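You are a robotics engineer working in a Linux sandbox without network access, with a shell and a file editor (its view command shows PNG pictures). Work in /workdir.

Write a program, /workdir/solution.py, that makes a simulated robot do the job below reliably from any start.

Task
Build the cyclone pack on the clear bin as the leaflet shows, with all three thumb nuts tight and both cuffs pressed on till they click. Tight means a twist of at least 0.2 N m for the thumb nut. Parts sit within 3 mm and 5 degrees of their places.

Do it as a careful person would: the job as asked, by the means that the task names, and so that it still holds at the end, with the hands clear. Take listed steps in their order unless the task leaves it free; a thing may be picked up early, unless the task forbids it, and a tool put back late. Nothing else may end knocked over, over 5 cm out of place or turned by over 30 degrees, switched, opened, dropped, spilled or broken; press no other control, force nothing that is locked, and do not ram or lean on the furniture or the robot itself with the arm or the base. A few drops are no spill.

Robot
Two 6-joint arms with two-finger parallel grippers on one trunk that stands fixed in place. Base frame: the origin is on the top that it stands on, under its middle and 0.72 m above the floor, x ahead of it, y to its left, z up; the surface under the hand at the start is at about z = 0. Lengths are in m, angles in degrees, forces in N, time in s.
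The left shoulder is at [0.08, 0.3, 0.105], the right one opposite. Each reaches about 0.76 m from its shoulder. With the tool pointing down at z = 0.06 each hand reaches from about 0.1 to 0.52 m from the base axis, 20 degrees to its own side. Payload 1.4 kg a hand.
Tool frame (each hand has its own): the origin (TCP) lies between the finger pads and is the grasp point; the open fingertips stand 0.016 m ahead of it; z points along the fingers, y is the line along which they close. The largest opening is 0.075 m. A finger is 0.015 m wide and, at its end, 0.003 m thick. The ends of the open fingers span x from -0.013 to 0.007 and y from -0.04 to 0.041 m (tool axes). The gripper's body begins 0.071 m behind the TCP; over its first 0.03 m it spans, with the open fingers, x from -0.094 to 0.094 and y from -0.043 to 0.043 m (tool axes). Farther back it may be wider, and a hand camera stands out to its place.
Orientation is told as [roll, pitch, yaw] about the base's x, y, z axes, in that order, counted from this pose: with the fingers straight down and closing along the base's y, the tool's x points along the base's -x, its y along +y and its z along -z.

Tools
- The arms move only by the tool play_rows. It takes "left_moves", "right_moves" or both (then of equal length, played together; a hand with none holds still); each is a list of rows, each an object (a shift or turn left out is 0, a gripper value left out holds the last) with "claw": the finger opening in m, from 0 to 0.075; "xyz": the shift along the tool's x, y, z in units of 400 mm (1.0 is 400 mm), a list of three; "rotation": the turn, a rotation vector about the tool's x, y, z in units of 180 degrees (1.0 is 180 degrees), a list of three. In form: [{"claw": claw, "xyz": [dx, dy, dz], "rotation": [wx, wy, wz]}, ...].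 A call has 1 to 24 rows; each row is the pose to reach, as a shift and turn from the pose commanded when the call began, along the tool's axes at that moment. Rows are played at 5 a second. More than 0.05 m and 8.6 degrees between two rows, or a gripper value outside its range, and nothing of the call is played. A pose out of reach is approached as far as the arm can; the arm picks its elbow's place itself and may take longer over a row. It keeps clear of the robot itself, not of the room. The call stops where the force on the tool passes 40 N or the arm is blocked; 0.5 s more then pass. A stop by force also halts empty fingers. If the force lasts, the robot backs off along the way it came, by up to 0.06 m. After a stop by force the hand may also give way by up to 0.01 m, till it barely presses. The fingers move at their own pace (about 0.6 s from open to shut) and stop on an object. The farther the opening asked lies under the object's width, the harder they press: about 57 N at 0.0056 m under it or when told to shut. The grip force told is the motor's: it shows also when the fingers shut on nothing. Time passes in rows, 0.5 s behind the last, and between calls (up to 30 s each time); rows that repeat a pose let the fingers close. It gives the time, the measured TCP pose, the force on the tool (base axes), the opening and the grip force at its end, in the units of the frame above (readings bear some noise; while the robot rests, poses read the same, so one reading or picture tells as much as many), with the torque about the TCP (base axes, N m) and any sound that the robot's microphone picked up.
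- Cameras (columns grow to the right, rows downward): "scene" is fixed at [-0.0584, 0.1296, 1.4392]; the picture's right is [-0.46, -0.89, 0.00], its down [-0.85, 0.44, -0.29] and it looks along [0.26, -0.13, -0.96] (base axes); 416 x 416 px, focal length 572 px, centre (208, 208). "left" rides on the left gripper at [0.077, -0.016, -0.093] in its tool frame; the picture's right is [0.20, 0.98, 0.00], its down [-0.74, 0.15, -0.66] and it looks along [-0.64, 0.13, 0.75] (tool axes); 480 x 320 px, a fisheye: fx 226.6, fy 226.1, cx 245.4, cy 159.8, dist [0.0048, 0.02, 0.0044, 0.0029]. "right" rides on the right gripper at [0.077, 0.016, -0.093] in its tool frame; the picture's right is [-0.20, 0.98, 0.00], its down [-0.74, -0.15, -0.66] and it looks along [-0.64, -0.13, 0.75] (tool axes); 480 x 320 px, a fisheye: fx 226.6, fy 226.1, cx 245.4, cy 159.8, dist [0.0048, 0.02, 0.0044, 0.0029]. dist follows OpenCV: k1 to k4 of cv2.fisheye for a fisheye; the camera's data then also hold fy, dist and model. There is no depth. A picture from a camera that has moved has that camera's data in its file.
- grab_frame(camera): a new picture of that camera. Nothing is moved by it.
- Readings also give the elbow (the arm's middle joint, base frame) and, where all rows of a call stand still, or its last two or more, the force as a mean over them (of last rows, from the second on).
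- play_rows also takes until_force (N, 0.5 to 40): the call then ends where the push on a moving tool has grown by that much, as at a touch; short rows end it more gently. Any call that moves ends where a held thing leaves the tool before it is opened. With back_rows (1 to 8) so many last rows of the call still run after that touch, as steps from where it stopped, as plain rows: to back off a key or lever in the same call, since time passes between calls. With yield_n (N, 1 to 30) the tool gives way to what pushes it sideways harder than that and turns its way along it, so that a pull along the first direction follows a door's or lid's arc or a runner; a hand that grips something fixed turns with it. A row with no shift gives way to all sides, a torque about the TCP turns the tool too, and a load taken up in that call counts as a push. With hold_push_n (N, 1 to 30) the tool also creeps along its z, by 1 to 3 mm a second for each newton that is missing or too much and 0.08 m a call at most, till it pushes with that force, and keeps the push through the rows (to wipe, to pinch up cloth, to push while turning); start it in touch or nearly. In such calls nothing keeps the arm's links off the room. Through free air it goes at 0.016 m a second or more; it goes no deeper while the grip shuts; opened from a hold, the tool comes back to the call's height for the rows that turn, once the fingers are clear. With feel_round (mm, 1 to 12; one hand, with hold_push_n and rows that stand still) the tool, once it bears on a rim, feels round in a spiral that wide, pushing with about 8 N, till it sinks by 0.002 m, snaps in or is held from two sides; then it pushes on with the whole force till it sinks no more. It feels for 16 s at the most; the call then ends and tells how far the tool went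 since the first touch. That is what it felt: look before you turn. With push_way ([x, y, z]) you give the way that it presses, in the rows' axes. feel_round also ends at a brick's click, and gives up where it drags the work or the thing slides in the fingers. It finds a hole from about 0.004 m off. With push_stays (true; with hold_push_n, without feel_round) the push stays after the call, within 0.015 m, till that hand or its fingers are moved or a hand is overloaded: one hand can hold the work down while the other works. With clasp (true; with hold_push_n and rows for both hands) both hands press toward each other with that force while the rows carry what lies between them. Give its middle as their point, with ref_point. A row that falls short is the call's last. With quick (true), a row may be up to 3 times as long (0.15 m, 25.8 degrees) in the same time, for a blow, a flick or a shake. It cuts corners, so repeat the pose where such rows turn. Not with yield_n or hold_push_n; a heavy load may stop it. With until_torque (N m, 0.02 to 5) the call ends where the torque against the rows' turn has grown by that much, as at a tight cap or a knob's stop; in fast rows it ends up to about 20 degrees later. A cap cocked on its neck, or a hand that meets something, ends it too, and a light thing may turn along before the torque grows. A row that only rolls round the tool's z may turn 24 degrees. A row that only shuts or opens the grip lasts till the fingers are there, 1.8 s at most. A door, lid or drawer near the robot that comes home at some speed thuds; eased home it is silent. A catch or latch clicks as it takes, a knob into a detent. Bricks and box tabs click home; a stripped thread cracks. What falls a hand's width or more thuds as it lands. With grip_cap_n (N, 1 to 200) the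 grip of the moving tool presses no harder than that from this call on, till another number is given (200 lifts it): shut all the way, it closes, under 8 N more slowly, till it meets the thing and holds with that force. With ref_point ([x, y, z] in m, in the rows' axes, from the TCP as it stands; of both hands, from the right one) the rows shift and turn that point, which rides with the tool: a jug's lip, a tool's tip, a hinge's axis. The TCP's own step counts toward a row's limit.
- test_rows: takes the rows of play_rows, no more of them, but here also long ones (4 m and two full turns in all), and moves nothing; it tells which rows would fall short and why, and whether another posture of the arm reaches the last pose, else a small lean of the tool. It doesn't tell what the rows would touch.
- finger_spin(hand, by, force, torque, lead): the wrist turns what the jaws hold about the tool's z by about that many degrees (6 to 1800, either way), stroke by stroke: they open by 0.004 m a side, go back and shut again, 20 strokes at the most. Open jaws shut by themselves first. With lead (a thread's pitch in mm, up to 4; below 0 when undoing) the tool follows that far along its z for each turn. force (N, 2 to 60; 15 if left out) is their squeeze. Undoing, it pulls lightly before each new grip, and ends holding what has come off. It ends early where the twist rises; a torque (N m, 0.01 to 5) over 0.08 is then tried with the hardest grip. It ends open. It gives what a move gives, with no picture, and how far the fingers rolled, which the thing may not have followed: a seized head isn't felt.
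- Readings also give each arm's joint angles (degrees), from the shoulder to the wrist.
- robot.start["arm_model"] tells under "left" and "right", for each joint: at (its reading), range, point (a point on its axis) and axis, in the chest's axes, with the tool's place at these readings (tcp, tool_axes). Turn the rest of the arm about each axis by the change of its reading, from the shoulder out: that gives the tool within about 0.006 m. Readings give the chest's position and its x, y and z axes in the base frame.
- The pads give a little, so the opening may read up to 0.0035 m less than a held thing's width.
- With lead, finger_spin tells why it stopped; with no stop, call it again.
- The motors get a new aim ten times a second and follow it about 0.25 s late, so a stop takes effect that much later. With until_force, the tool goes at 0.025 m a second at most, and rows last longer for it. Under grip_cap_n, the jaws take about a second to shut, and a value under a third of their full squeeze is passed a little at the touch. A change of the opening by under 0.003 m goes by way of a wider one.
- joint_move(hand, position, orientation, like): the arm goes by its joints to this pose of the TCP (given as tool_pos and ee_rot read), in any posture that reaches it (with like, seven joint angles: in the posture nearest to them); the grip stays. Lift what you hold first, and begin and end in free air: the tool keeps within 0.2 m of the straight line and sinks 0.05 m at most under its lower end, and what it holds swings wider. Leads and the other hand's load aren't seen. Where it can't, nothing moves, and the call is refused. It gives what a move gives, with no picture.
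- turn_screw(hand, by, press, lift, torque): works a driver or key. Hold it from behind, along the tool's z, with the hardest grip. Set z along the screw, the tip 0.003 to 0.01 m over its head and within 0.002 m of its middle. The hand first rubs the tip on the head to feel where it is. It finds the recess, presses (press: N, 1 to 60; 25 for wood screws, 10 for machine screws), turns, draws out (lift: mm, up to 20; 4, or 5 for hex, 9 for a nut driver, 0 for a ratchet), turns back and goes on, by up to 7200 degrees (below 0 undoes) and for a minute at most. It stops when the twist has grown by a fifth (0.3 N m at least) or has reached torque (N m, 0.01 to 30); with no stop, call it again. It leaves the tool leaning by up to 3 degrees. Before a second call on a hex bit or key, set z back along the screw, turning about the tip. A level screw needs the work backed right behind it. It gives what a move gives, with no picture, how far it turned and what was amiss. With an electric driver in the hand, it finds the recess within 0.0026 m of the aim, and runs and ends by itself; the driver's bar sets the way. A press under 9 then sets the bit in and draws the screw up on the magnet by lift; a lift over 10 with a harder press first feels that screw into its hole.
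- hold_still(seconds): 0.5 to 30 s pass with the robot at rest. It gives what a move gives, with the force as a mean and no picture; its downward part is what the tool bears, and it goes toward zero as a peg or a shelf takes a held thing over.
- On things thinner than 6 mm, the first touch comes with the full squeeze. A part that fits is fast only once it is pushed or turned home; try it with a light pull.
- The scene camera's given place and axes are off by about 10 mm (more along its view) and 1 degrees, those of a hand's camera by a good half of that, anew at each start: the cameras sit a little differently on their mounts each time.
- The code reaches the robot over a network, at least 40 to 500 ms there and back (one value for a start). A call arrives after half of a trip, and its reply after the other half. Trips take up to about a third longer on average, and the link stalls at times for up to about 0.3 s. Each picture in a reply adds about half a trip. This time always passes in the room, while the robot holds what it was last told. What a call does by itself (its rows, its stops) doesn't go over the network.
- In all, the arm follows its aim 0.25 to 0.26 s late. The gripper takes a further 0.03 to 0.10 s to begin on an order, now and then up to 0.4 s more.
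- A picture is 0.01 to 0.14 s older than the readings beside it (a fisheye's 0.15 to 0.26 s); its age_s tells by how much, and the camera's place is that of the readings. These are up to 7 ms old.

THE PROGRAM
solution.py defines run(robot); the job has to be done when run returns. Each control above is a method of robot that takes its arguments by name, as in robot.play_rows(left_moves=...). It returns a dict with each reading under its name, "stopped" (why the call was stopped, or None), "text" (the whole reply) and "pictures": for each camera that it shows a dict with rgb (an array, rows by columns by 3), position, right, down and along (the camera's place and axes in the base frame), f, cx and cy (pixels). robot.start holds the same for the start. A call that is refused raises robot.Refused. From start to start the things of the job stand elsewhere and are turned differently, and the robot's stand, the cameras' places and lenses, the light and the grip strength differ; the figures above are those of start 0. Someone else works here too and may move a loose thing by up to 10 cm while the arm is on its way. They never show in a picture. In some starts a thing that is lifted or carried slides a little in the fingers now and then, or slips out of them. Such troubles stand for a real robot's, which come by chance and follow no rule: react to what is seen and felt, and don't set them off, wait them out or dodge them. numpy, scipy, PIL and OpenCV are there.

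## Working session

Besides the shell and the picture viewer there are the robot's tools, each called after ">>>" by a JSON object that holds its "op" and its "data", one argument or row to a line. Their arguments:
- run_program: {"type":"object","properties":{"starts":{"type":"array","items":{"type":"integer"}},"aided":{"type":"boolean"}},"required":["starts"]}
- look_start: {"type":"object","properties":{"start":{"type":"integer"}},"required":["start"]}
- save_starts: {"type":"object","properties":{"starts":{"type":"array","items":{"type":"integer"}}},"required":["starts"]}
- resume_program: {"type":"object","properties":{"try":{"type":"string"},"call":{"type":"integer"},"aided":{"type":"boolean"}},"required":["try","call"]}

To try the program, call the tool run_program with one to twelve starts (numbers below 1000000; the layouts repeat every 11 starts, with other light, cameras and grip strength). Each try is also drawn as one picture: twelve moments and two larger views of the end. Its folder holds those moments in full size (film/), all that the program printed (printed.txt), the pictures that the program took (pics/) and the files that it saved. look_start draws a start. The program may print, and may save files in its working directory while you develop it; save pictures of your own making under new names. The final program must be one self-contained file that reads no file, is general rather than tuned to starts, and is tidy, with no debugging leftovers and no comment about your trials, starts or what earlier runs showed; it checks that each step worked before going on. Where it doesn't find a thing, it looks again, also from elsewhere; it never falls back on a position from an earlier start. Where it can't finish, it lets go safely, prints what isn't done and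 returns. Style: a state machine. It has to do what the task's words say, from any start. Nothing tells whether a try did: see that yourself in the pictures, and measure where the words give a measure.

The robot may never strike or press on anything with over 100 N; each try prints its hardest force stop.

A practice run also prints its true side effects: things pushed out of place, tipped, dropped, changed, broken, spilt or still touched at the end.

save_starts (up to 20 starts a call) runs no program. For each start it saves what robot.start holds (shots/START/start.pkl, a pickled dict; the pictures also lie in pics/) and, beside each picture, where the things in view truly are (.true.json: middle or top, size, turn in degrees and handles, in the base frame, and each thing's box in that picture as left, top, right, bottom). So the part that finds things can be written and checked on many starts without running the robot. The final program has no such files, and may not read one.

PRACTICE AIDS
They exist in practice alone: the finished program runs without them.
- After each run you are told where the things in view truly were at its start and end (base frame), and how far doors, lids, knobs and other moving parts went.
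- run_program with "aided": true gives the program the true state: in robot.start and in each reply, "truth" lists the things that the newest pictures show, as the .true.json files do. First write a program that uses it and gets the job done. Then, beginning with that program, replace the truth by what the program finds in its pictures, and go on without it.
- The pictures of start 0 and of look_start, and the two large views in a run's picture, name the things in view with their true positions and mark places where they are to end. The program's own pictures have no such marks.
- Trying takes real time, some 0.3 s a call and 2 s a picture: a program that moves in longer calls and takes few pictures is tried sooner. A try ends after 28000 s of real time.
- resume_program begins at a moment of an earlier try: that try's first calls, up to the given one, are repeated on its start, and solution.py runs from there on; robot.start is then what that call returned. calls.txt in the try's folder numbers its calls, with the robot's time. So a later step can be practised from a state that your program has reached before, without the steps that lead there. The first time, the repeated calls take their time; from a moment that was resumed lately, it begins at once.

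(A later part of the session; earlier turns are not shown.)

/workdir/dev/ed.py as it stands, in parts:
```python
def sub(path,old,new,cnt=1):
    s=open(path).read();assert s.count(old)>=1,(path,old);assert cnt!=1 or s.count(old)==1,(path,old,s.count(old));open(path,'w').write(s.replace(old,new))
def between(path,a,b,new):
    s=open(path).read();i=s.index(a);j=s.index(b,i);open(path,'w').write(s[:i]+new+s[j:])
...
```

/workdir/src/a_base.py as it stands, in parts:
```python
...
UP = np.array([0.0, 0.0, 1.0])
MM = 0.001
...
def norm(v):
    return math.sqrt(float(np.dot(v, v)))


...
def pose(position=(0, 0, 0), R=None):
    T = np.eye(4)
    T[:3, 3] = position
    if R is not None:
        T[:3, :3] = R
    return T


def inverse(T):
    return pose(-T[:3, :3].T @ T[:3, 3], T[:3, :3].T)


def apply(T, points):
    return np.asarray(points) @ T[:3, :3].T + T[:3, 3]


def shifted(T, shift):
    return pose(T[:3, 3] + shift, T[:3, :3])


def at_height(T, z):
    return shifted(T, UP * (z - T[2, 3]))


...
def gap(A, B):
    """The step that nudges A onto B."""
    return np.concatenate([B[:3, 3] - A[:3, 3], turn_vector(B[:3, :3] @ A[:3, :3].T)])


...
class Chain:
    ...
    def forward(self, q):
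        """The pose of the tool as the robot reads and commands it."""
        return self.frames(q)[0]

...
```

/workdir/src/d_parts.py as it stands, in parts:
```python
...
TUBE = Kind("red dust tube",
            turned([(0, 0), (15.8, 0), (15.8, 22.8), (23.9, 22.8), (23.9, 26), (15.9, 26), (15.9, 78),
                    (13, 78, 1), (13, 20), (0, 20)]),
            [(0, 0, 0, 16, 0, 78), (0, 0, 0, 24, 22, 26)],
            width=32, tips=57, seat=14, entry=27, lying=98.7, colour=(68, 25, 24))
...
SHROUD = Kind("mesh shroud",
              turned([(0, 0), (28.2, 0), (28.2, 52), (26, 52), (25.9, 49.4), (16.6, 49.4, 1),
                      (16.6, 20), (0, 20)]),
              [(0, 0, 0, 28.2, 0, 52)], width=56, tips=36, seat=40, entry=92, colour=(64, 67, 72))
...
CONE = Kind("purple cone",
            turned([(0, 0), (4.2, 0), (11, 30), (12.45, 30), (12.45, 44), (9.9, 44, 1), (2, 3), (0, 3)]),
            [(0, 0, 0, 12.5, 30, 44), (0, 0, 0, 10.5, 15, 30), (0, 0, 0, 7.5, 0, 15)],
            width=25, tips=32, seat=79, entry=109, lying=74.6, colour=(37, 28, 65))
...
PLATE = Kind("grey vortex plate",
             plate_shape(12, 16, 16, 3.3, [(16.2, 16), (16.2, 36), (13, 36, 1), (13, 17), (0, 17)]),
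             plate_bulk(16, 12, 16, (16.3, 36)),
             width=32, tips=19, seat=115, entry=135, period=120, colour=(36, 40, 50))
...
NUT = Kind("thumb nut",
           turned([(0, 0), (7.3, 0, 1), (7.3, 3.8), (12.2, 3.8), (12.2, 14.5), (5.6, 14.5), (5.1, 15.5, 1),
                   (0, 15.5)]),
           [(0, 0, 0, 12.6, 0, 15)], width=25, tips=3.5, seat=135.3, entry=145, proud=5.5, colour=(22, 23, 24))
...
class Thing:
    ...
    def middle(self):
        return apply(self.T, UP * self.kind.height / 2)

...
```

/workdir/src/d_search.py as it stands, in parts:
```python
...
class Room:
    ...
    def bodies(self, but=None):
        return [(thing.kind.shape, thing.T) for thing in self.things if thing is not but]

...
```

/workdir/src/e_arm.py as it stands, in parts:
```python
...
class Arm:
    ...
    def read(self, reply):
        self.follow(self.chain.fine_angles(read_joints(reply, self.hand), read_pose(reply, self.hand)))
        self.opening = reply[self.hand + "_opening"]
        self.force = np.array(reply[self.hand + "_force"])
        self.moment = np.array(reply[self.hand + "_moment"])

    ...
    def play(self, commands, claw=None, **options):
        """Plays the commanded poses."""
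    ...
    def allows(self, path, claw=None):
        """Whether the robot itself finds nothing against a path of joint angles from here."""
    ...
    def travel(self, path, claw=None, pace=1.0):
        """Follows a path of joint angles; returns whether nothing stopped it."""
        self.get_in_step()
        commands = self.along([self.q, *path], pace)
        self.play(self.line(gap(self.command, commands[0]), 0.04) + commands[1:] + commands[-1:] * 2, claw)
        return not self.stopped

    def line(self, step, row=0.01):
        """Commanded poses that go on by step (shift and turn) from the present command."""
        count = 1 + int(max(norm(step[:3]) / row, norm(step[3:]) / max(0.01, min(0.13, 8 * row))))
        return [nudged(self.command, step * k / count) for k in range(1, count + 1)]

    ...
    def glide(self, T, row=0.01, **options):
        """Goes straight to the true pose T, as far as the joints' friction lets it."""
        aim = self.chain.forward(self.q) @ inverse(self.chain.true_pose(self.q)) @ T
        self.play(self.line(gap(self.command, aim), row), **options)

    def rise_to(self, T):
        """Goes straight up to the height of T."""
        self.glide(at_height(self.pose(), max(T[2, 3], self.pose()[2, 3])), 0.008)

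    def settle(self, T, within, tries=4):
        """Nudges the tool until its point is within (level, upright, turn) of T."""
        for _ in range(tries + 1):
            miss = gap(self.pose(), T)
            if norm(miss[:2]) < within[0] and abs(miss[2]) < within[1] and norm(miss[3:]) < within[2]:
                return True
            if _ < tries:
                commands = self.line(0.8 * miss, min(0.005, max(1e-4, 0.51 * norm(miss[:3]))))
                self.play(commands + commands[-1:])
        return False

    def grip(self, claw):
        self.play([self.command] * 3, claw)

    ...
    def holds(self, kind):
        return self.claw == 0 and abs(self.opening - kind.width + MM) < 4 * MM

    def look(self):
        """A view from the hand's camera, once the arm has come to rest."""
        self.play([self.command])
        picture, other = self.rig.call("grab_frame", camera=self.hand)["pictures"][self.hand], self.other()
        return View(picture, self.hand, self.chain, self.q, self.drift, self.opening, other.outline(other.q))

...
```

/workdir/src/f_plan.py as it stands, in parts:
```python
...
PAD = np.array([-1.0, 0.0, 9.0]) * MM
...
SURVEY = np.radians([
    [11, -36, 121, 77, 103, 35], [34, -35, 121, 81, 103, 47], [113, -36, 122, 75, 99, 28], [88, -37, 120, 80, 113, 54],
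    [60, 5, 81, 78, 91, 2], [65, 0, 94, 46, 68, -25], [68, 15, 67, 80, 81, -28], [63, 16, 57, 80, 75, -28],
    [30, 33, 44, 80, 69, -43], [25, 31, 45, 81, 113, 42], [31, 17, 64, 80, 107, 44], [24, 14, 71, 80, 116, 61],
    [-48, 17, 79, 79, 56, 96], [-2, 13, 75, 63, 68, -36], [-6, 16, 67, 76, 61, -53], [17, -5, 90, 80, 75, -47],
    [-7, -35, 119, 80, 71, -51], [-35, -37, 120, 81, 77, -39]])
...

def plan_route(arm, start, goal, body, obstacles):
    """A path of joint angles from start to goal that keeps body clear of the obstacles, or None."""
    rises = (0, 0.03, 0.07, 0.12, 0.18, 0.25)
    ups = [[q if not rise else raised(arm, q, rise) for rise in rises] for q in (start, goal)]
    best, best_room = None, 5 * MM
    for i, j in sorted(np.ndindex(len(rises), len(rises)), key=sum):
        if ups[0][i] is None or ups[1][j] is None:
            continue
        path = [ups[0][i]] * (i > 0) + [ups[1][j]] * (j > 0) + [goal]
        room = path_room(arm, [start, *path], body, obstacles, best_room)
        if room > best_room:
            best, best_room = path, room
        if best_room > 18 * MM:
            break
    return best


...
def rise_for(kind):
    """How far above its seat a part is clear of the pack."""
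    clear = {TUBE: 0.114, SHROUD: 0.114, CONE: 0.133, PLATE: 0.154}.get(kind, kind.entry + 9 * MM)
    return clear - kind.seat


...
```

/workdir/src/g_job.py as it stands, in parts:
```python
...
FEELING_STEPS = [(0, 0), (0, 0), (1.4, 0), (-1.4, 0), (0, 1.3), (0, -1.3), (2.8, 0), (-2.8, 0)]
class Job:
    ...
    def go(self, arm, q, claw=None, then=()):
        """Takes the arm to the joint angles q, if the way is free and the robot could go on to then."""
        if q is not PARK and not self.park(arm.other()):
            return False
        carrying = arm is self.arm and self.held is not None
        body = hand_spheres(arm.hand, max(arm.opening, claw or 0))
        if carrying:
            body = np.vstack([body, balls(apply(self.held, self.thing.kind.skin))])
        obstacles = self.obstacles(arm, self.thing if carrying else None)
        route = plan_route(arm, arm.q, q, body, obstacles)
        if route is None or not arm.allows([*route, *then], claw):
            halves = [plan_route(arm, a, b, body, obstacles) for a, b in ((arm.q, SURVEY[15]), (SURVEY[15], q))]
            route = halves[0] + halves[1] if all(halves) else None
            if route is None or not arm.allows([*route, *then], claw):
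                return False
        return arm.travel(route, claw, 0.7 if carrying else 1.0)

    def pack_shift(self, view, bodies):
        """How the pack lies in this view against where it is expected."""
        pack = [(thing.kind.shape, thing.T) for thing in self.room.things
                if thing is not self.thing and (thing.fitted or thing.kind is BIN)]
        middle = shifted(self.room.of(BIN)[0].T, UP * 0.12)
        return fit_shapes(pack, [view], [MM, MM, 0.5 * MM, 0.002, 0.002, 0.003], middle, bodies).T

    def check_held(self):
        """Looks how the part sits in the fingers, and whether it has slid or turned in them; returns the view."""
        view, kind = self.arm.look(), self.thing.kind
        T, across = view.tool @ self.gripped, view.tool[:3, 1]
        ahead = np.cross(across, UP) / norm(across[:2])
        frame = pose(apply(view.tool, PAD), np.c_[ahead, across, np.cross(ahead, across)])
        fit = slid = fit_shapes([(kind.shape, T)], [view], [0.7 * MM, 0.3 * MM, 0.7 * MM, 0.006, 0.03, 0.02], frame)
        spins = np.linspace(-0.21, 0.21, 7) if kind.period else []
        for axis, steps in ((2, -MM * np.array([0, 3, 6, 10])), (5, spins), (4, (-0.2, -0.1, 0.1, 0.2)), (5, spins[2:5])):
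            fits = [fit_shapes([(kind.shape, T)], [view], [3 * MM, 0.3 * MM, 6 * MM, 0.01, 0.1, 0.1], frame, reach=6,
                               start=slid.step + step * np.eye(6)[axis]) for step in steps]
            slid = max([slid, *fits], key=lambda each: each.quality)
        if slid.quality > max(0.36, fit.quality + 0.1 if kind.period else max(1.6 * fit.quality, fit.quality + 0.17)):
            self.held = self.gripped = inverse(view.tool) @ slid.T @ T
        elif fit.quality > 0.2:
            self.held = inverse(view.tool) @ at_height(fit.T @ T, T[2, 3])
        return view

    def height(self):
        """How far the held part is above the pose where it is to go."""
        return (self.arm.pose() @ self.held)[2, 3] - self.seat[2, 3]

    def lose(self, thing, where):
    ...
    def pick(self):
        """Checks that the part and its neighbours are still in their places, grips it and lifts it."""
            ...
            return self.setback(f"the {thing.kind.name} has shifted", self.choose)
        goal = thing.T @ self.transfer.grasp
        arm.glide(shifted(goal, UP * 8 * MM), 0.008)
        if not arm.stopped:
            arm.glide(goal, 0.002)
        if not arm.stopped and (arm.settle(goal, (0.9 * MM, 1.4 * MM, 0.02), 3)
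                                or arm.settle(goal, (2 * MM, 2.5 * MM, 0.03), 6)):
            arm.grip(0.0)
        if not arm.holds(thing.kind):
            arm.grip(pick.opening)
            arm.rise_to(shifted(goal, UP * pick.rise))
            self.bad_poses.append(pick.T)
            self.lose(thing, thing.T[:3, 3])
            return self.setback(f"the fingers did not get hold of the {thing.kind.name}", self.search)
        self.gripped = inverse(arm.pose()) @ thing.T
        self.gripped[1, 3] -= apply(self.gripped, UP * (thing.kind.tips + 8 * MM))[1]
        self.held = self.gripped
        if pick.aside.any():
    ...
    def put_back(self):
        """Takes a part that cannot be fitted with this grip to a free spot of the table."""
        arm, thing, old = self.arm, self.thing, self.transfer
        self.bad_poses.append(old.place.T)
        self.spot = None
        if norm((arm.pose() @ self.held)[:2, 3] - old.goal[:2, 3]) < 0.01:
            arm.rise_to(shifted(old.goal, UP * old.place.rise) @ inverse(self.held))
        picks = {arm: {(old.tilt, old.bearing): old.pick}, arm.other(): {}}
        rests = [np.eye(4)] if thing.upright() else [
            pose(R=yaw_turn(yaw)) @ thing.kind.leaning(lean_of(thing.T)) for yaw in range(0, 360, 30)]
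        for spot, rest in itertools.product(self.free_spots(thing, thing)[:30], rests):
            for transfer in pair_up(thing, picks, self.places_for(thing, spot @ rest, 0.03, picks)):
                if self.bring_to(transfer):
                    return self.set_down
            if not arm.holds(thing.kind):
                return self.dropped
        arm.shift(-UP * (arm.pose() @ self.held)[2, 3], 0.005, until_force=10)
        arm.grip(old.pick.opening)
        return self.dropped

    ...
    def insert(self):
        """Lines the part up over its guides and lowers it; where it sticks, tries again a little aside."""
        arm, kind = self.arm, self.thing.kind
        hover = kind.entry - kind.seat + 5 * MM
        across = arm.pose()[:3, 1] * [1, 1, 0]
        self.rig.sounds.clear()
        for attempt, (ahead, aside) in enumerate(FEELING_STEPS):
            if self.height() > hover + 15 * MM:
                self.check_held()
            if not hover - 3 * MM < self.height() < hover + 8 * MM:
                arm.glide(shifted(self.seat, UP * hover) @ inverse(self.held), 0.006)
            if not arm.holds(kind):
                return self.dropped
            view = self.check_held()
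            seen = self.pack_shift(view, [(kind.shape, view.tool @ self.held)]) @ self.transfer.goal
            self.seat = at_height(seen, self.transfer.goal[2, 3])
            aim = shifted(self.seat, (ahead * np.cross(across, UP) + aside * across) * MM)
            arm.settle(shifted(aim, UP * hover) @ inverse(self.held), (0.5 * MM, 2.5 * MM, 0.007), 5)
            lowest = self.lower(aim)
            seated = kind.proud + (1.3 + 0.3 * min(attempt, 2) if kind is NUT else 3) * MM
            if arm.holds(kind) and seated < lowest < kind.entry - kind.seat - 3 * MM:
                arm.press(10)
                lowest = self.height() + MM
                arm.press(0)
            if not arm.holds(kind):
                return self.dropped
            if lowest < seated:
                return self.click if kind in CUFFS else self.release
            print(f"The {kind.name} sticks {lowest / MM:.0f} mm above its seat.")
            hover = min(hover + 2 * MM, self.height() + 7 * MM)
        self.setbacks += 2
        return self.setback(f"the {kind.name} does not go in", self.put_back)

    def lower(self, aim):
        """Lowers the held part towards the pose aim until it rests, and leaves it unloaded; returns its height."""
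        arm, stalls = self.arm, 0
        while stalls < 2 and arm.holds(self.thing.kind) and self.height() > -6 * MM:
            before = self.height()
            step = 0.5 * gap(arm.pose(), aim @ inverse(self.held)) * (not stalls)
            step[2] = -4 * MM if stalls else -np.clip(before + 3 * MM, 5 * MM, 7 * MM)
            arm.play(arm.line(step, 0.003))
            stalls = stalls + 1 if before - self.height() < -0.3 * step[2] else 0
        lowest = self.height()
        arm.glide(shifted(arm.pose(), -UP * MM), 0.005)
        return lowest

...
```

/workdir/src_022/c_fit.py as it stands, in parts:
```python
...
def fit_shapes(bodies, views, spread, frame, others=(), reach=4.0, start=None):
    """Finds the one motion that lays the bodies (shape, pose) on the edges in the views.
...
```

```bash
cd /workdir; cp -r src src_027; python3 - <<'E'
exec(open('/workdir/dev/ed.py').read())
sub(A,'''        for _ in range(tries + 1):
            miss = gap(self.pose(), T)
            if norm(miss[:2]) < within[0] and abs(miss[2]) < within[1] and norm(miss[3:]) < within[2]:
                return True
            if _ < tries:
                commands = self.line(0.8 * miss, min(0.005, max(1e-4, 0.51 * norm(miss[:3]))))
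                self.play(commands + commands[-1:])
        return False
''','''        for count in itertools.count():
            miss = gap(self.pose(), T)
            if norm(miss[:2]) < within[0] and abs(miss[2]) < within[1] and norm(miss[3:]) < within[2]:
                return True
            if count == tries or norm(gap(self.chain.forward(self.q), self.command)[:3]) > 12 * MM:
                return False
            commands = self.line(0.8 * miss, min(0.005, max(1e-4, 0.51 * norm(miss[:3]))))
            self.play(commands + commands[-1:])

    def ease(self):
        """Takes the load off what the tool presses or pulls on."""
        self.glide(shifted(self.pose(), -UP * MM), 0.005)

    def is_held_down(self):
        """Tries with a light pull whether what the fingers hold is fast."""
        before = self.pose()
        self.glide(shifted(before, UP * 9 * MM), 0.006)
        fast = gap(before, self.pose())[2] < 2.5 * MM
        if fast:
            self.ease()
        return fast
''')
sub(A,'''"""Nudges the tool until its point is within (level, upright, turn) of T."""''','''"""Nudges the tool until its point is within (level, upright, turn) of T, unless something holds it."""''')
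sub(J,'''        arm.glide(shifted(arm.pose(), -UP * MM), 0.005)
        return lowest''','''        arm.ease()
        return lowest''')
sub(J,'''        for attempt, (ahead, aside) in enumerate(FEELING_STEPS):
            if self.height() > hover + 15 * MM:''','''        for ahead, aside in FEELING_STEPS:
            if self.height() > hover + 12 * MM:''')
sub(J,'''            seated = kind.proud + (1.3 + 0.3 * min(attempt, 2) if kind is NUT else 3) * MM
''','')
sub(J,'''        hover = kind.entry - kind.seat + 5 * MM
''','''        hover, seated = kind.entry - kind.seat + 5 * MM, kind.proud + (2.2 if kind is NUT else 3) * MM
''')
sub(J,'''            if lowest < seated:
''','''            if lowest < seated or arm.is_held_down():
''')
sub(J,'self.height() + 7 * MM)','lowest + 7 * MM)')
sub(F,'''{TUBE: 0.114, SHROUD: 0.114, CONE: 0.133, PLATE: 0.154}''','''{TUBE: 0.114, SHROUD: 0.114, CONE: 0.133, PLATE: 0.154, NUT: 0.17}''')
sub(J,'''        self.bad_poses.append(old.place.T)
        self.spot = None
        if norm((arm.pose() @ self.held)[:2, 3] - old.goal[:2, 3]) < 0.01:
            arm.rise_to(shifted(old.goal, UP * old.place.rise) @ inverse(self.held))
''','''        if norm((arm.pose() @ self.held)[:2, 3] - old.goal[:2, 3]) < 0.01:
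            if self.spot and arm.is_held_down():
                return self.release
            arm.rise_to(shifted(old.goal, UP * old.place.rise) @ inverse(self.held))
        self.bad_poses.append(old.place.T)
        self.spot = None
''')
sub(J,'''        if not arm.holds(thing.kind):
            arm.grip(pick.opening)''','''        if not arm.holds(thing.kind) or (thing.middle()[2] > 0.05 and arm.is_held_down()):
            arm.grip(pick.opening)''')
between(J,'        route = plan_route(arm, arm.q, q, body, obstacles)','    def pack_shift','''        for via, least in [([], 5 * MM), ([SURVEY[15]], 5 * MM)] + [([], 1.5 * MM)] * carrying:
            legs = [plan_route(arm, a, b, body, obstacles, least) for a, b in zip([arm.q, *via], [*via, q])]
            if all(legs) and arm.allows([*sum(legs, []), *then], claw):
                return arm.travel(sum(legs, []), claw, 0.7 if carrying else 1.0)
        return False

''')
sub(F,'''def plan_route(arm, start, goal, body, obstacles):
    """A path of joint angles from start to goal that keeps body clear of the obstacles, or None."""''','''def plan_route(arm, start, goal, body, obstacles, least):
    """A path of joint angles from start to goal that keeps body at least so far from the obstacles, or None."""''')
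sub(F,'best, best_room = None, 5 * MM','best, best_room = None, least')
between(J,'    def check_held','    def height','''    def check_held(self):
        """Looks how the part sits in the fingers, and whether it has slid or turned in them; returns the view."""
        view, kind, others = self.arm.look(), self.thing.kind, self.room.bodies(self.thing)
        T, across = view.tool @ self.gripped, view.tool[:3, 1]
        ahead = np.cross(across, UP) / norm(across[:2])
        frame = pose(apply(view.tool, PAD), np.c_[ahead, across, np.cross(ahead, across)])
        body, spins = [(kind.shape, T)], np.linspace(-0.21, 0.21, 7) if kind.period else []
        fit = slid = fit_shapes(body, [view], [0.7 * MM, 0.3 * MM, 0.7 * MM, 0.006, 0.03, 0.02], frame, others)
        if fit.count < 20:
            return view
        drops, pitches = -MM * np.array([0, 3, 6, 10]), (-0.2, -0.1, 0.1, 0.2)
        for axis, steps in ((2, drops), (5, spins), (4, pitches), (5, spins[2:5])):
            fits = [fit_shapes(body, [view], [3 * MM, 0.3 * MM, 6 * MM, 0.01, 0.1, 0.1], frame, others, 6,
                               slid.step + step * np.eye(6)[axis]) for step in steps]
            slid = max([slid, *fits], key=lambda each: each.quality * (each.count > 0.7 * fit.count))
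        if slid.quality > max(0.36, fit.quality + 0.1 if kind.period else max(1.6 * fit.quality, fit.quality + 0.17)):
            self.held = self.gripped = inverse(view.tool) @ slid.T @ T
        elif fit.quality > 0.2:
            self.held = inverse(view.tool) @ at_height(fit.T @ T, T[2, 3])
        return view

''')
E
cat dev/ed.py; cat dev/h1.py; sed -n 1,128p src/c_fit.py
```

```text
def sub(path,old,new,cnt=1):
    s=open(path).read();assert s.count(old)>=1,(path,old);assert cnt!=1 or s.count(old)==1,(path,old,s.count(old));open(path,'w').write(s.replace(old,new))
def between(path,a,b,new):
    s=open(path).read();i=s.index(a);j=s.index(b,i);open(path,'w').write(s[:i]+new+s[j:])
B,FIT,GA,P,S,A,F,J=['/workdir/src/'+n+'.py' for n in 'a_base c_fit c_gauge d_parts d_search e_arm f_plan g_job'.split()]
exec(open('/workdir/dev/dv.py').read())
import re
def held_fits(kind,T,v):
    across=v.tool[:3,1];ahead=np.cross(across,UP)/norm(across[:2])
    frame=pose(apply(v.tool,PAD),np.c_[ahead,across,np.cross(ahead,across)]);body=[(kind.shape,T)]
    fit=fit_shapes(body,[v],[0.7*MM,0.3*MM,0.7*MM,0.006,0.03,0.02],frame)
    best=None;step=np.zeros(6);Q=[]
    for axis,offs in [(2,(0,-3*MM,-6*MM,-10*MM))]+[(5,(-.21,-.14,-.07,.07,.14,.21))]*bool(kind.period)+[(4,(-.2,-.1,.1,.2))]+[(5,(-.07,.07))]*bool(kind.period):
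        fits=[fit_shapes(body,[v],[3*MM,0.3*MM,6*MM,0.01,0.1,0.1],frame,reach=6,start=step+o*np.eye(6)[axis]) for o in offs]+[best]*bool(best)
        best=max(fits,key=lambda f:f.quality);step=best.step;Q.append(round(best.quality,2))
    return fit,best,Q
for n in map(int,sys.argv[2:]):
    run=sys.argv[1];d=f'/workdir/runs/{run}_start{n}';g={}
    for c in re.findall(r'\[(\d+) \d+\]    held',open(d+'/log.txt').read()):
        _,st,v,th,held,_=load(f'{d}/views/{c}.pkl');kind=next(k for k in COUNTS if k.name==th.kind.name)
        fit,best,Q=held_fits(kind,v.tool@held,v)
        if best.quality>fit.quality+0.05: print(n,c,st[:4],kind.name[-7:],round(fit.quality,2),Q,(best.step*np.r_[[1e3]*3,[57.3]*3]).round(1).tolist(),v.opening,flush=True)


# ---------------------------------------------------------------- shapes and their outlines

class Shape:
    """A rigid thing made of turned solids and boxes; measures are in mm.

    A solid is (x, y, profile). Its profile runs through points (r, z) with the material on the
    left; a third entry marks a rim that shows even where it is no outline. Holes (x, y, r) go
    through flat faces. A box is (low corner, high corner); the edges of the first one's top show.
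    """

    def __init__(self, solids, holes=(), boxes=()):
        walls, rims, circles = [], [], []
        for x, y, profile in solids:
            normals = []
            for a, b in zip(profile, profile[1:]):
                length = math.hypot(b[0] - a[0], b[1] - a[1]) + 1e-9
                normals.append(((b[1] - a[1]) / length, (a[0] - b[0]) / length))
                walls.append((x, y, a[0], a[1], b[0], b[1]))
            for k, corner in enumerate(profile):
                closed = profile[0][:2] == profile[-1][:2]
                if corner[0] <= 0 or (closed and k == len(profile) - 1):
                    continue
                before = normals[k - 1] if k or closed else normals[0]
                after = normals[min(k, len(normals) - 1)]
                shows = len(corner) > 2
                if not shows and before[0] * after[1] - before[1] * after[0] <= 0.01:
                    continue
                if max(before[1], after[1]) > 0.5:
                    circles.append((x, y, *corner[:2]))
                count = int(min(72, max(14, 2.2 * corner[0])))
                for angle in (np.arange(count) + 0.5) * 2 * math.pi / count:
                    c, s = math.cos(angle), math.sin(angle)
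                    rims.append((x + corner[0] * c, y + corner[0] * s, corner[1], -s, c, 0,
                                 before[0] * c, before[0] * s, before[1],
                                 after[0] * c, after[0] * s, after[1], shows))
        for (x0, y0, _), (x1, y1, z) in boxes[:1]:
            rims += [(x, y, z, 1, 0, 0, *[0] * 6, 1) for x in np.arange(x0 + 2, x1, 4) for y in (y0, y1)]
            rims += [(x, y, z, 0, 1, 0, *[0] * 6, 1) for y in np.arange(y0 + 2, y1, 4) for x in (x0, x1)]
        self.boxes = np.array(boxes, float).reshape(-1, 2, 3) * MM
        rims = np.array(rims, float).reshape(-1, 13)
        self.rim_points, self.rim_ways = rims[:, :3] * MM, rims[:, 3:6]
        self.rim_faces, self.rim_shows = (rims[:, 6:9], rims[:, 9:12]), rims[:, 12] > 0
        walls = np.array(walls, float).reshape(-1, 6) * MM
        flat = np.abs(walls[:, 5] - walls[:, 3]) < 1e-6
        self.flats, self.slopes = walls[flat], walls[~flat]
        self.holes = np.array(holes, float).reshape(-1, 3) * MM
        self.height = self.rim_points[:, 2].max()
        self.radius = np.linalg.norm(self.rim_points[:, :2], axis=1).max() + MM
        sides = []
        for x, y, r0, z0, r1, z1 in self.slopes[self.slopes[:, 5] > self.slopes[:, 3] + 4.5 * MM]:
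            count = int((z1 - z0) / (2.2 * MM))
            for share in (np.arange(count) + 0.5) / count:
                sides.append((x, y, r0 + share * (r1 - r0), z0 + share * (z1 - z0), (r1 - r0) / (z1 - z0)))
        self.sides = np.array(sides).reshape(-1, 5)
        circles = np.array([c for c in circles if c[2] > 3.1]) * MM
        tops = np.c_[circles[:, 0] + 0.6 * circles[:, 2], circles[:, 1] + 0.8 * circles[:, 2], circles[:, 3]]
        self.circles = circles[~self.hides(tops, 100 * UP)]

    def edges(self, eye):
        """Points and directions of the edges that would show from eye if nothing hid them."""
        sight = eye - self.rim_points
        facing = [(sight * face).sum(1) for face in self.rim_faces]
        keep = self.rim_shows | (facing[0] * facing[1] < 0)
        points, ways = [self.rim_points[keep]], [self.rim_ways[keep]]
        x, y, r, z, slope = self.sides.T
        cosine = (r + slope * (eye[2] - z)) / (np.hypot(eye[0] - x, eye[1] - y) + 1e-9)
        keep = np.abs(cosine) < 0.97
        for sign in (-1, 1):
            angle = np.arctan2(eye[1] - y, eye[0] - x) + sign * np.arccos(np.clip(cosine, -1, 1))
            c, s = np.cos(angle), np.sin(angle)
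            points.append(np.c_[x + r * c, y + r * s, z][keep])
            ways.append(np.c_[slope * c, slope * s, np.ones_like(c)][keep])
        return np.concatenate(points), np.concatenate(ways)

    def hides(self, points, eye):
        """Whether the shape lies between each point and eye."""
        way = eye - points
        way /= np.linalg.norm(way, axis=1)[:, None]
        px, py, pz = points.T[:, :, None]
        dx, dy, dz = way.T[:, :, None]
        near = 0.6 * MM
        x, y, r0, z0, r1, _ = self.flats.T
        s = (z0 - pz) / np.where(np.abs(dz) < 1e-9, 1e-9, dz)
        X, Y = px + s * dx, py + s * dy
        r = np.hypot(X - x, Y - y)
        hit = (s > near) & ((r - r0) * (r - r1) < 0)
        if len(self.holes):
            i, j = np.nonzero(hit)
            hx, hy, hr = self.holes.T
            hit[i, j] = ~(np.hypot(X[i, j, None] - hx, Y[i, j, None] - hy) < hr).any(1)
        hidden = hit.any(1)
        x, y, r0, z0, r1, z1 = self.slopes.T
        slope = (r1 - r0) / (z1 - z0)
        radius = r0 + slope * (pz - z0) - 0.05 * MM * np.sign(z1 - z0)
        a = dx * dx + dy * dy - (slope * dz) ** 2
        a = np.where(np.abs(a) < 1e-9, 1e-9, a)
        b = (px - x) * dx + (py - y) * dy - radius * slope * dz
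        disc = b * b - a * ((px - x) ** 2 + (py - y) ** 2 - radius ** 2)
        root = np.sqrt(np.maximum(disc, 0))
        for s in ((-b - root) / a, (-b + root) / a):
            z = pz + s * dz
            hidden |= ((disc > 0) & (s > near) & ((z - z0) * (z - z1) < 0)).any(1)
        for box in self.boxes:
            s = (box[:, None] - points) / (way + 1e-12)
            hidden |= np.maximum(s.min(0).max(1), near) < s.max(0).min(1)
        return hidden


def hidden_by(bodies, points, eye):
    """Whether any of the bodies (shape, pose) lies between each point and eye."""
    hidden = np.zeros(len(points), bool)
    way = eye - points
    length = np.linalg.norm(way, axis=1)
    for shape, T in bodies:
        offset = apply(T, [0, 0, shape.height / 2]) - points
        along = np.clip((offset * way).sum(1) / length ** 2, 0, 1)
        reach = math.hypot(shape.radius, shape.height / 2)
        rows = np.flatnonzero(~hidden & (np.linalg.norm(offset - along[:, None] * way, axis=1) < reach))
        if len(rows):
            back = inverse(T)
            hidden[rows] = shape.hides(apply(back, points[rows]), apply(back, eye))
    return hidden


def sample(image, pixels):
    """Bilinear samples of an image at an array of pixels."""
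```

```bash
cd /workdir; wc -l src/*.py; cat mk.sh; cat dev/t5.py
```

```text
   381 src/a_base.py
   226 src/c_fit.py
   231 src/c_gauge.py
   200 src/d_parts.py
   263 src/d_search.py
   227 src/e_arm.py
   259 src/f_plan.py
   623 src/g_job.py
  2410 total
#!/bin/bash
# usage: mk.sh tail-file "python assignments"
cat src/*.py dev/t_common.py $1 > solution.py; echo -e "$2" >> solution.py; python3 -m py_compile solution.py
# development wrapper: logs, checkpoints, resume
import sys as _sys, traceback as _tb, os as _os
RESUME=None;LAST=None;VERB=1;DROPS=None;SLIPS={};BACK={}
def mm(x): return (np.array(x)*np.r_[[1e3]*3,[57.3]*3][:len(x)]).round(1)
def run(robot):
    G=run.__globals__;L=open('log.txt','w',buffering=1);N=[0];T=[0.];LOG=[];TR=[];HF=[];QS=[];ST=[]
    def log(*a): print(f'[{N[0]} {T[0]:.0f}]',*a,file=L)
    pr=print
    def both(*a,**k):
        pr(*a,**k)
        if 'file' not in k: log('PRINT',*a)
    G['print']=both;G['log']=log
    job=Job(robot);state='survey';_os.makedirs('views',exist_ok=True)
    if RESUME:
        N[0],state,job=load(RESUME,robot)
        for a in job.arms: a.in_step=False;a.read(robot.start)
    call0=Rig.call
    def counted(self,name,**kw):
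        N[0]+=1
        try: r=call0(self,name,**kw)
        except robot.Refused as e: log('REFUSED',name,e);raise
        T[0]=r.get('time',T[0]) or T[0]
        if r.get('truth'): TR[:]=r['truth']
        if name=='test_rows':
            if 'fall short' in r['text']: log('   test:',r['text'][:200].replace('\n',' | '))
        elif name!='grab_frame':
            extra=[l for l in r['text'].split('\n') if not l.startswith(('time','left_','right_','chest','left joints','right joints','stops so far'))]
            if extra: log('   text:',extra)
        return r
    Rig.call=counted
    fit0=fit_shapes
    def fit(bodies,views,*a,**k):
        f=fit0(bodies,views,*a,**k);fr=_sys._getframe(1);who=fr.f_code.co_name
        if who in('fit','<genexpr>','<listcomp>'): who=fr.f_back.f_code.co_name+'/'+who
        if 'check_held' in who: HF.append(f)
        elif len(views)==1 and 'sighting' not in who and 'guesses' not in who and 'refined' not in who and 'take_stock' not in who and 'adopt' not in who and 'listcomp' not in who and (f.quality<0.3 and f.count or 'doubt' not in who):
            nm=[n for n,kd in dict(KN,rack=RACK).items() if kd.shape is bodies[-1][0]][0]
            log('   fit',who,nm,'q',round(f.quality,2),f.count,mm(f.step))
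        return f
    G['fit_shapes']=fit
    look0=Arm.look
    def look(arm):
        v=look0(arm);held=job.held.copy() if job.held is not None else None
        dump((N[0],cur[0],v,job.thing and Thing(job.thing.kind,job.thing.T.copy()),held,list(TR)),f'views/{N[0]}.pkl');return v
    Arm.look=look
    def wrap(cls,name,show):
        f0=getattr(cls,name)
        def f(self,*a,**k):
            r=f0(self,*a,**k);show(self,r,*a,**k);return r
        setattr(cls,name,f)
    def st(arm): return f'F{arm.force} M{arm.moment} o{arm.opening}'
    def off(j): return mm(gap(j.seat,j.arm.pose()@j.held)) if j.held is not None and j.seat is not None else ''
    def held_log(j,r):
        b=max(HF[1:],key=lambda f:f.quality);log('   held',j.thing.kind.name,'q',round(HF[0].quality,2),mm(HF[0].step),*(('SLID' if j.held is j.gripped else 'alt',round(b.quality,2),mm(b.step)) if b.quality>HF[0].quality+0.08 else ()),'o',j.arm.opening);HF.clear()
    wrap(Job,'check_held',held_log)
    settle0=Arm.settle
    def settle(a,T_,*x):
        ST[:]=[T_,mm(gap(T_,a.pose())[:3])];r=settle0(a,T_,*x)
        if not(cur[0]=='screw' and r): log('   settle',r,*ST[1:],mm(gap(T_,a.pose()))[3:])
        return r
    Arm.settle=settle
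    wrap(Arm,'grip',lambda a,r,c:cur[0]=='screw' or log('   grip',c,st(a)))
    wrap(Arm,'press',lambda a,r,c:log('   press',c,off(job),st(a)))
    wrap(Job,'lower',lambda j,r,aim:log('   lowered',round(r*1e3,1),off(j),st(j.arm)))
    def played(a,r,*x,**k):
        who=_sys._getframe(2).f_code.co_name;QS.append((N[0],cur[0],who,a.hand,a.q.copy(),a.command.copy(),a.force.copy(),a.moment.copy(),a.opening,a.claw))
        if who=='settle': ST.append(mm(gap(ST[0],a.pose())[:3]))
        if who=='lower': log('     step',off(job),a.force)
    wrap(Arm,'play',played)
    wrap(Job,'sweep',lambda j,r,a,b,*x,**k:a>b and log('   sweep',a,b,mm(gap(j.nut_pose(b),j.arm.pose())),st(j.arm)))
    wrap(Job,'approach',lambda j,r,ts:log('   approach',r,len(ts),*((j.arm.hand,'tilt',j.transfer.tilt,'goal',mm(j.transfer.goal[:3,3]),round(lean_of(j.transfer.goal)),'cost',round(j.transfer.cost,2),'room',mm([j.transfer.pick.room,j.transfer.place.room]),'aside',mm(j.transfer.pick.aside),'at',mm(j.thing.T[:3,3])) if ts else ())))
    wrap(Room,'take_stock',lambda R,r,vs,**k:log('   stock',len(vs),'missing',[k.name for k in R.missing()],'fallen',[(t.kind.name,mm(t.middle()),round(lean_of(t.T))) for t in R.things if not t.upright()]))
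    wrap(Job,'sighting',lambda j,r,v:log('   sighting',mm(gap(j.thing.T,r[0])),r[1] and round(r[1],2)))
    cur=[state];state=getattr(job,state)
    START=int(_os.getcwd().split('start')[-1])
    def step(state):
        cur[0]=state.__name__;log('==',cur[0],job.todo[0][0].name if job.todo else '','cpu',round(time.process_time()),'MB',__import__('resource').getrusage(0).ru_maxrss//1024)
        if cur[0] in('choose','search','reach_nut','dropped'):
            vs=job.views
            if cur[0]!='search': job.views=[]
            dump((N[0],cur[0],job),f'state{N[0]}.pkl');job.views=vs
        try: return state()
        except robot.Refused as e:
            log(_tb.format_exc())
            for a in job.arms: a.in_step=False
            return job.setback('refused',job.resume)
    def until(state,*names):
        while state and state.__name__ not in names: state=step(state)
        return state
    def truth(kind): log('   TRUTH',[{k:v for k,v in t.items() if k not in('name','box')} for t in TR if t['name']==kind.name])
    def drop(kind,lean,z):
        job.setbacks=0;job.bad_poses=[];job.spot=None;job.todo=[(kind,None)];rng=np.random.default_rng(START);log('#### DROP',kind.name,lean,z)
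        for _ in range(3):
            found=[]
            for th in [t for t in job.room.loose() if t.kind is kind and t.upright()]:
                picks=job.picks_for(th)
                spots=sorted(job.free_spots(th),key=lambda s:-job.room.space_for(kind,s))[:12]
                for s in spots:
                    for yaw in rng.permutation(12)*30:
                        found+=pair_up(th,picks,job.places_for(th,shifted(s,UP*z)@pose(R=yaw_turn(yaw))@kind.leaning(lean),0.01,picks))[:1]
                        if found: break
                    if len(found)>3: break
                if found: break
            if not job.approach(found): log('cannot');return
            s=until(job.pick,'set_down','choose','finish')
            if s and s.__name__=='set_down': break
        else: return
        job.arm.grip(min(0.075,kind.width+0.012));job.arm.grip(0.0)
        old=[t for t in job.room.things if t is not job.thing];until(job.dropped,'choose','finish')
        for _ in range(5):
            truth(kind);new=[t for t in job.room.loose() if t.kind is kind and (t not in old)]
            log('#### FOUND',[(mm(t.middle()),round(lean_of(t.T))) for t in new])
            new=[t for t in new if not t.upright()]
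            if not new: return
            job.spot=None;t0=time.process_time();ts=job.relays(new[0],job.picks_for(new[0]));log('   planned',len(ts),round(time.process_time()-t0))
            if not (job.approach(ts) or job.approach(job.clearings(new[0]))): log('#### NO WAY');return
            until(job.pick,'choose','finish')
    back=list(BACK.get(START,[]));slips=list(SLIPS.get(START,[]));travel0=Arm.travel
    def travel(a,path,claw=None,pace=1.0):
        if slips and cur[0]=='carry' and job.spot and KN[slips[0]] is job.thing.kind:
            slips.pop(0);log('#### SLIP');travel0(a,[path[0] if len(path)>1 else (a.q*2+path[0])/3],claw,pace);a.grip(min(0.075,job.thing.kind.width+0.012));a.grip(0.0);return False
        return travel0(a,path,claw,pace)
    Arm.travel=travel
    try:
        if DROPS:
            until(state,'choose')
            for name,lean,z in DROPS[START]: drop(KN[name],lean,z)
            state=job.finish
        while state:
            if state.__name__=='choose' and back and job.todo and job.todo[0][0] is KN[back[0]]:
                kind=KN[back.pop(0)];job.spot=None;log('#### BACK',kind.name)
                for th in [t for t in job.room.loose() if t.kind is kind]:
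                    picks={a:{k:p for k,p in P.items() if k[0]<0} for a,P in job.picks_for(th).items()}
                    if job.approach(job.relays(th,picks)): state=job.pick;break
            if LAST is not None and len(job.todo)<=LAST: break
            state=step(state)
        print('left:',[k.name for k,_ in job.todo])
    except Exception:
        log(_tb.format_exc());raise
    finally: dump(QS,'qs.pkl')
```

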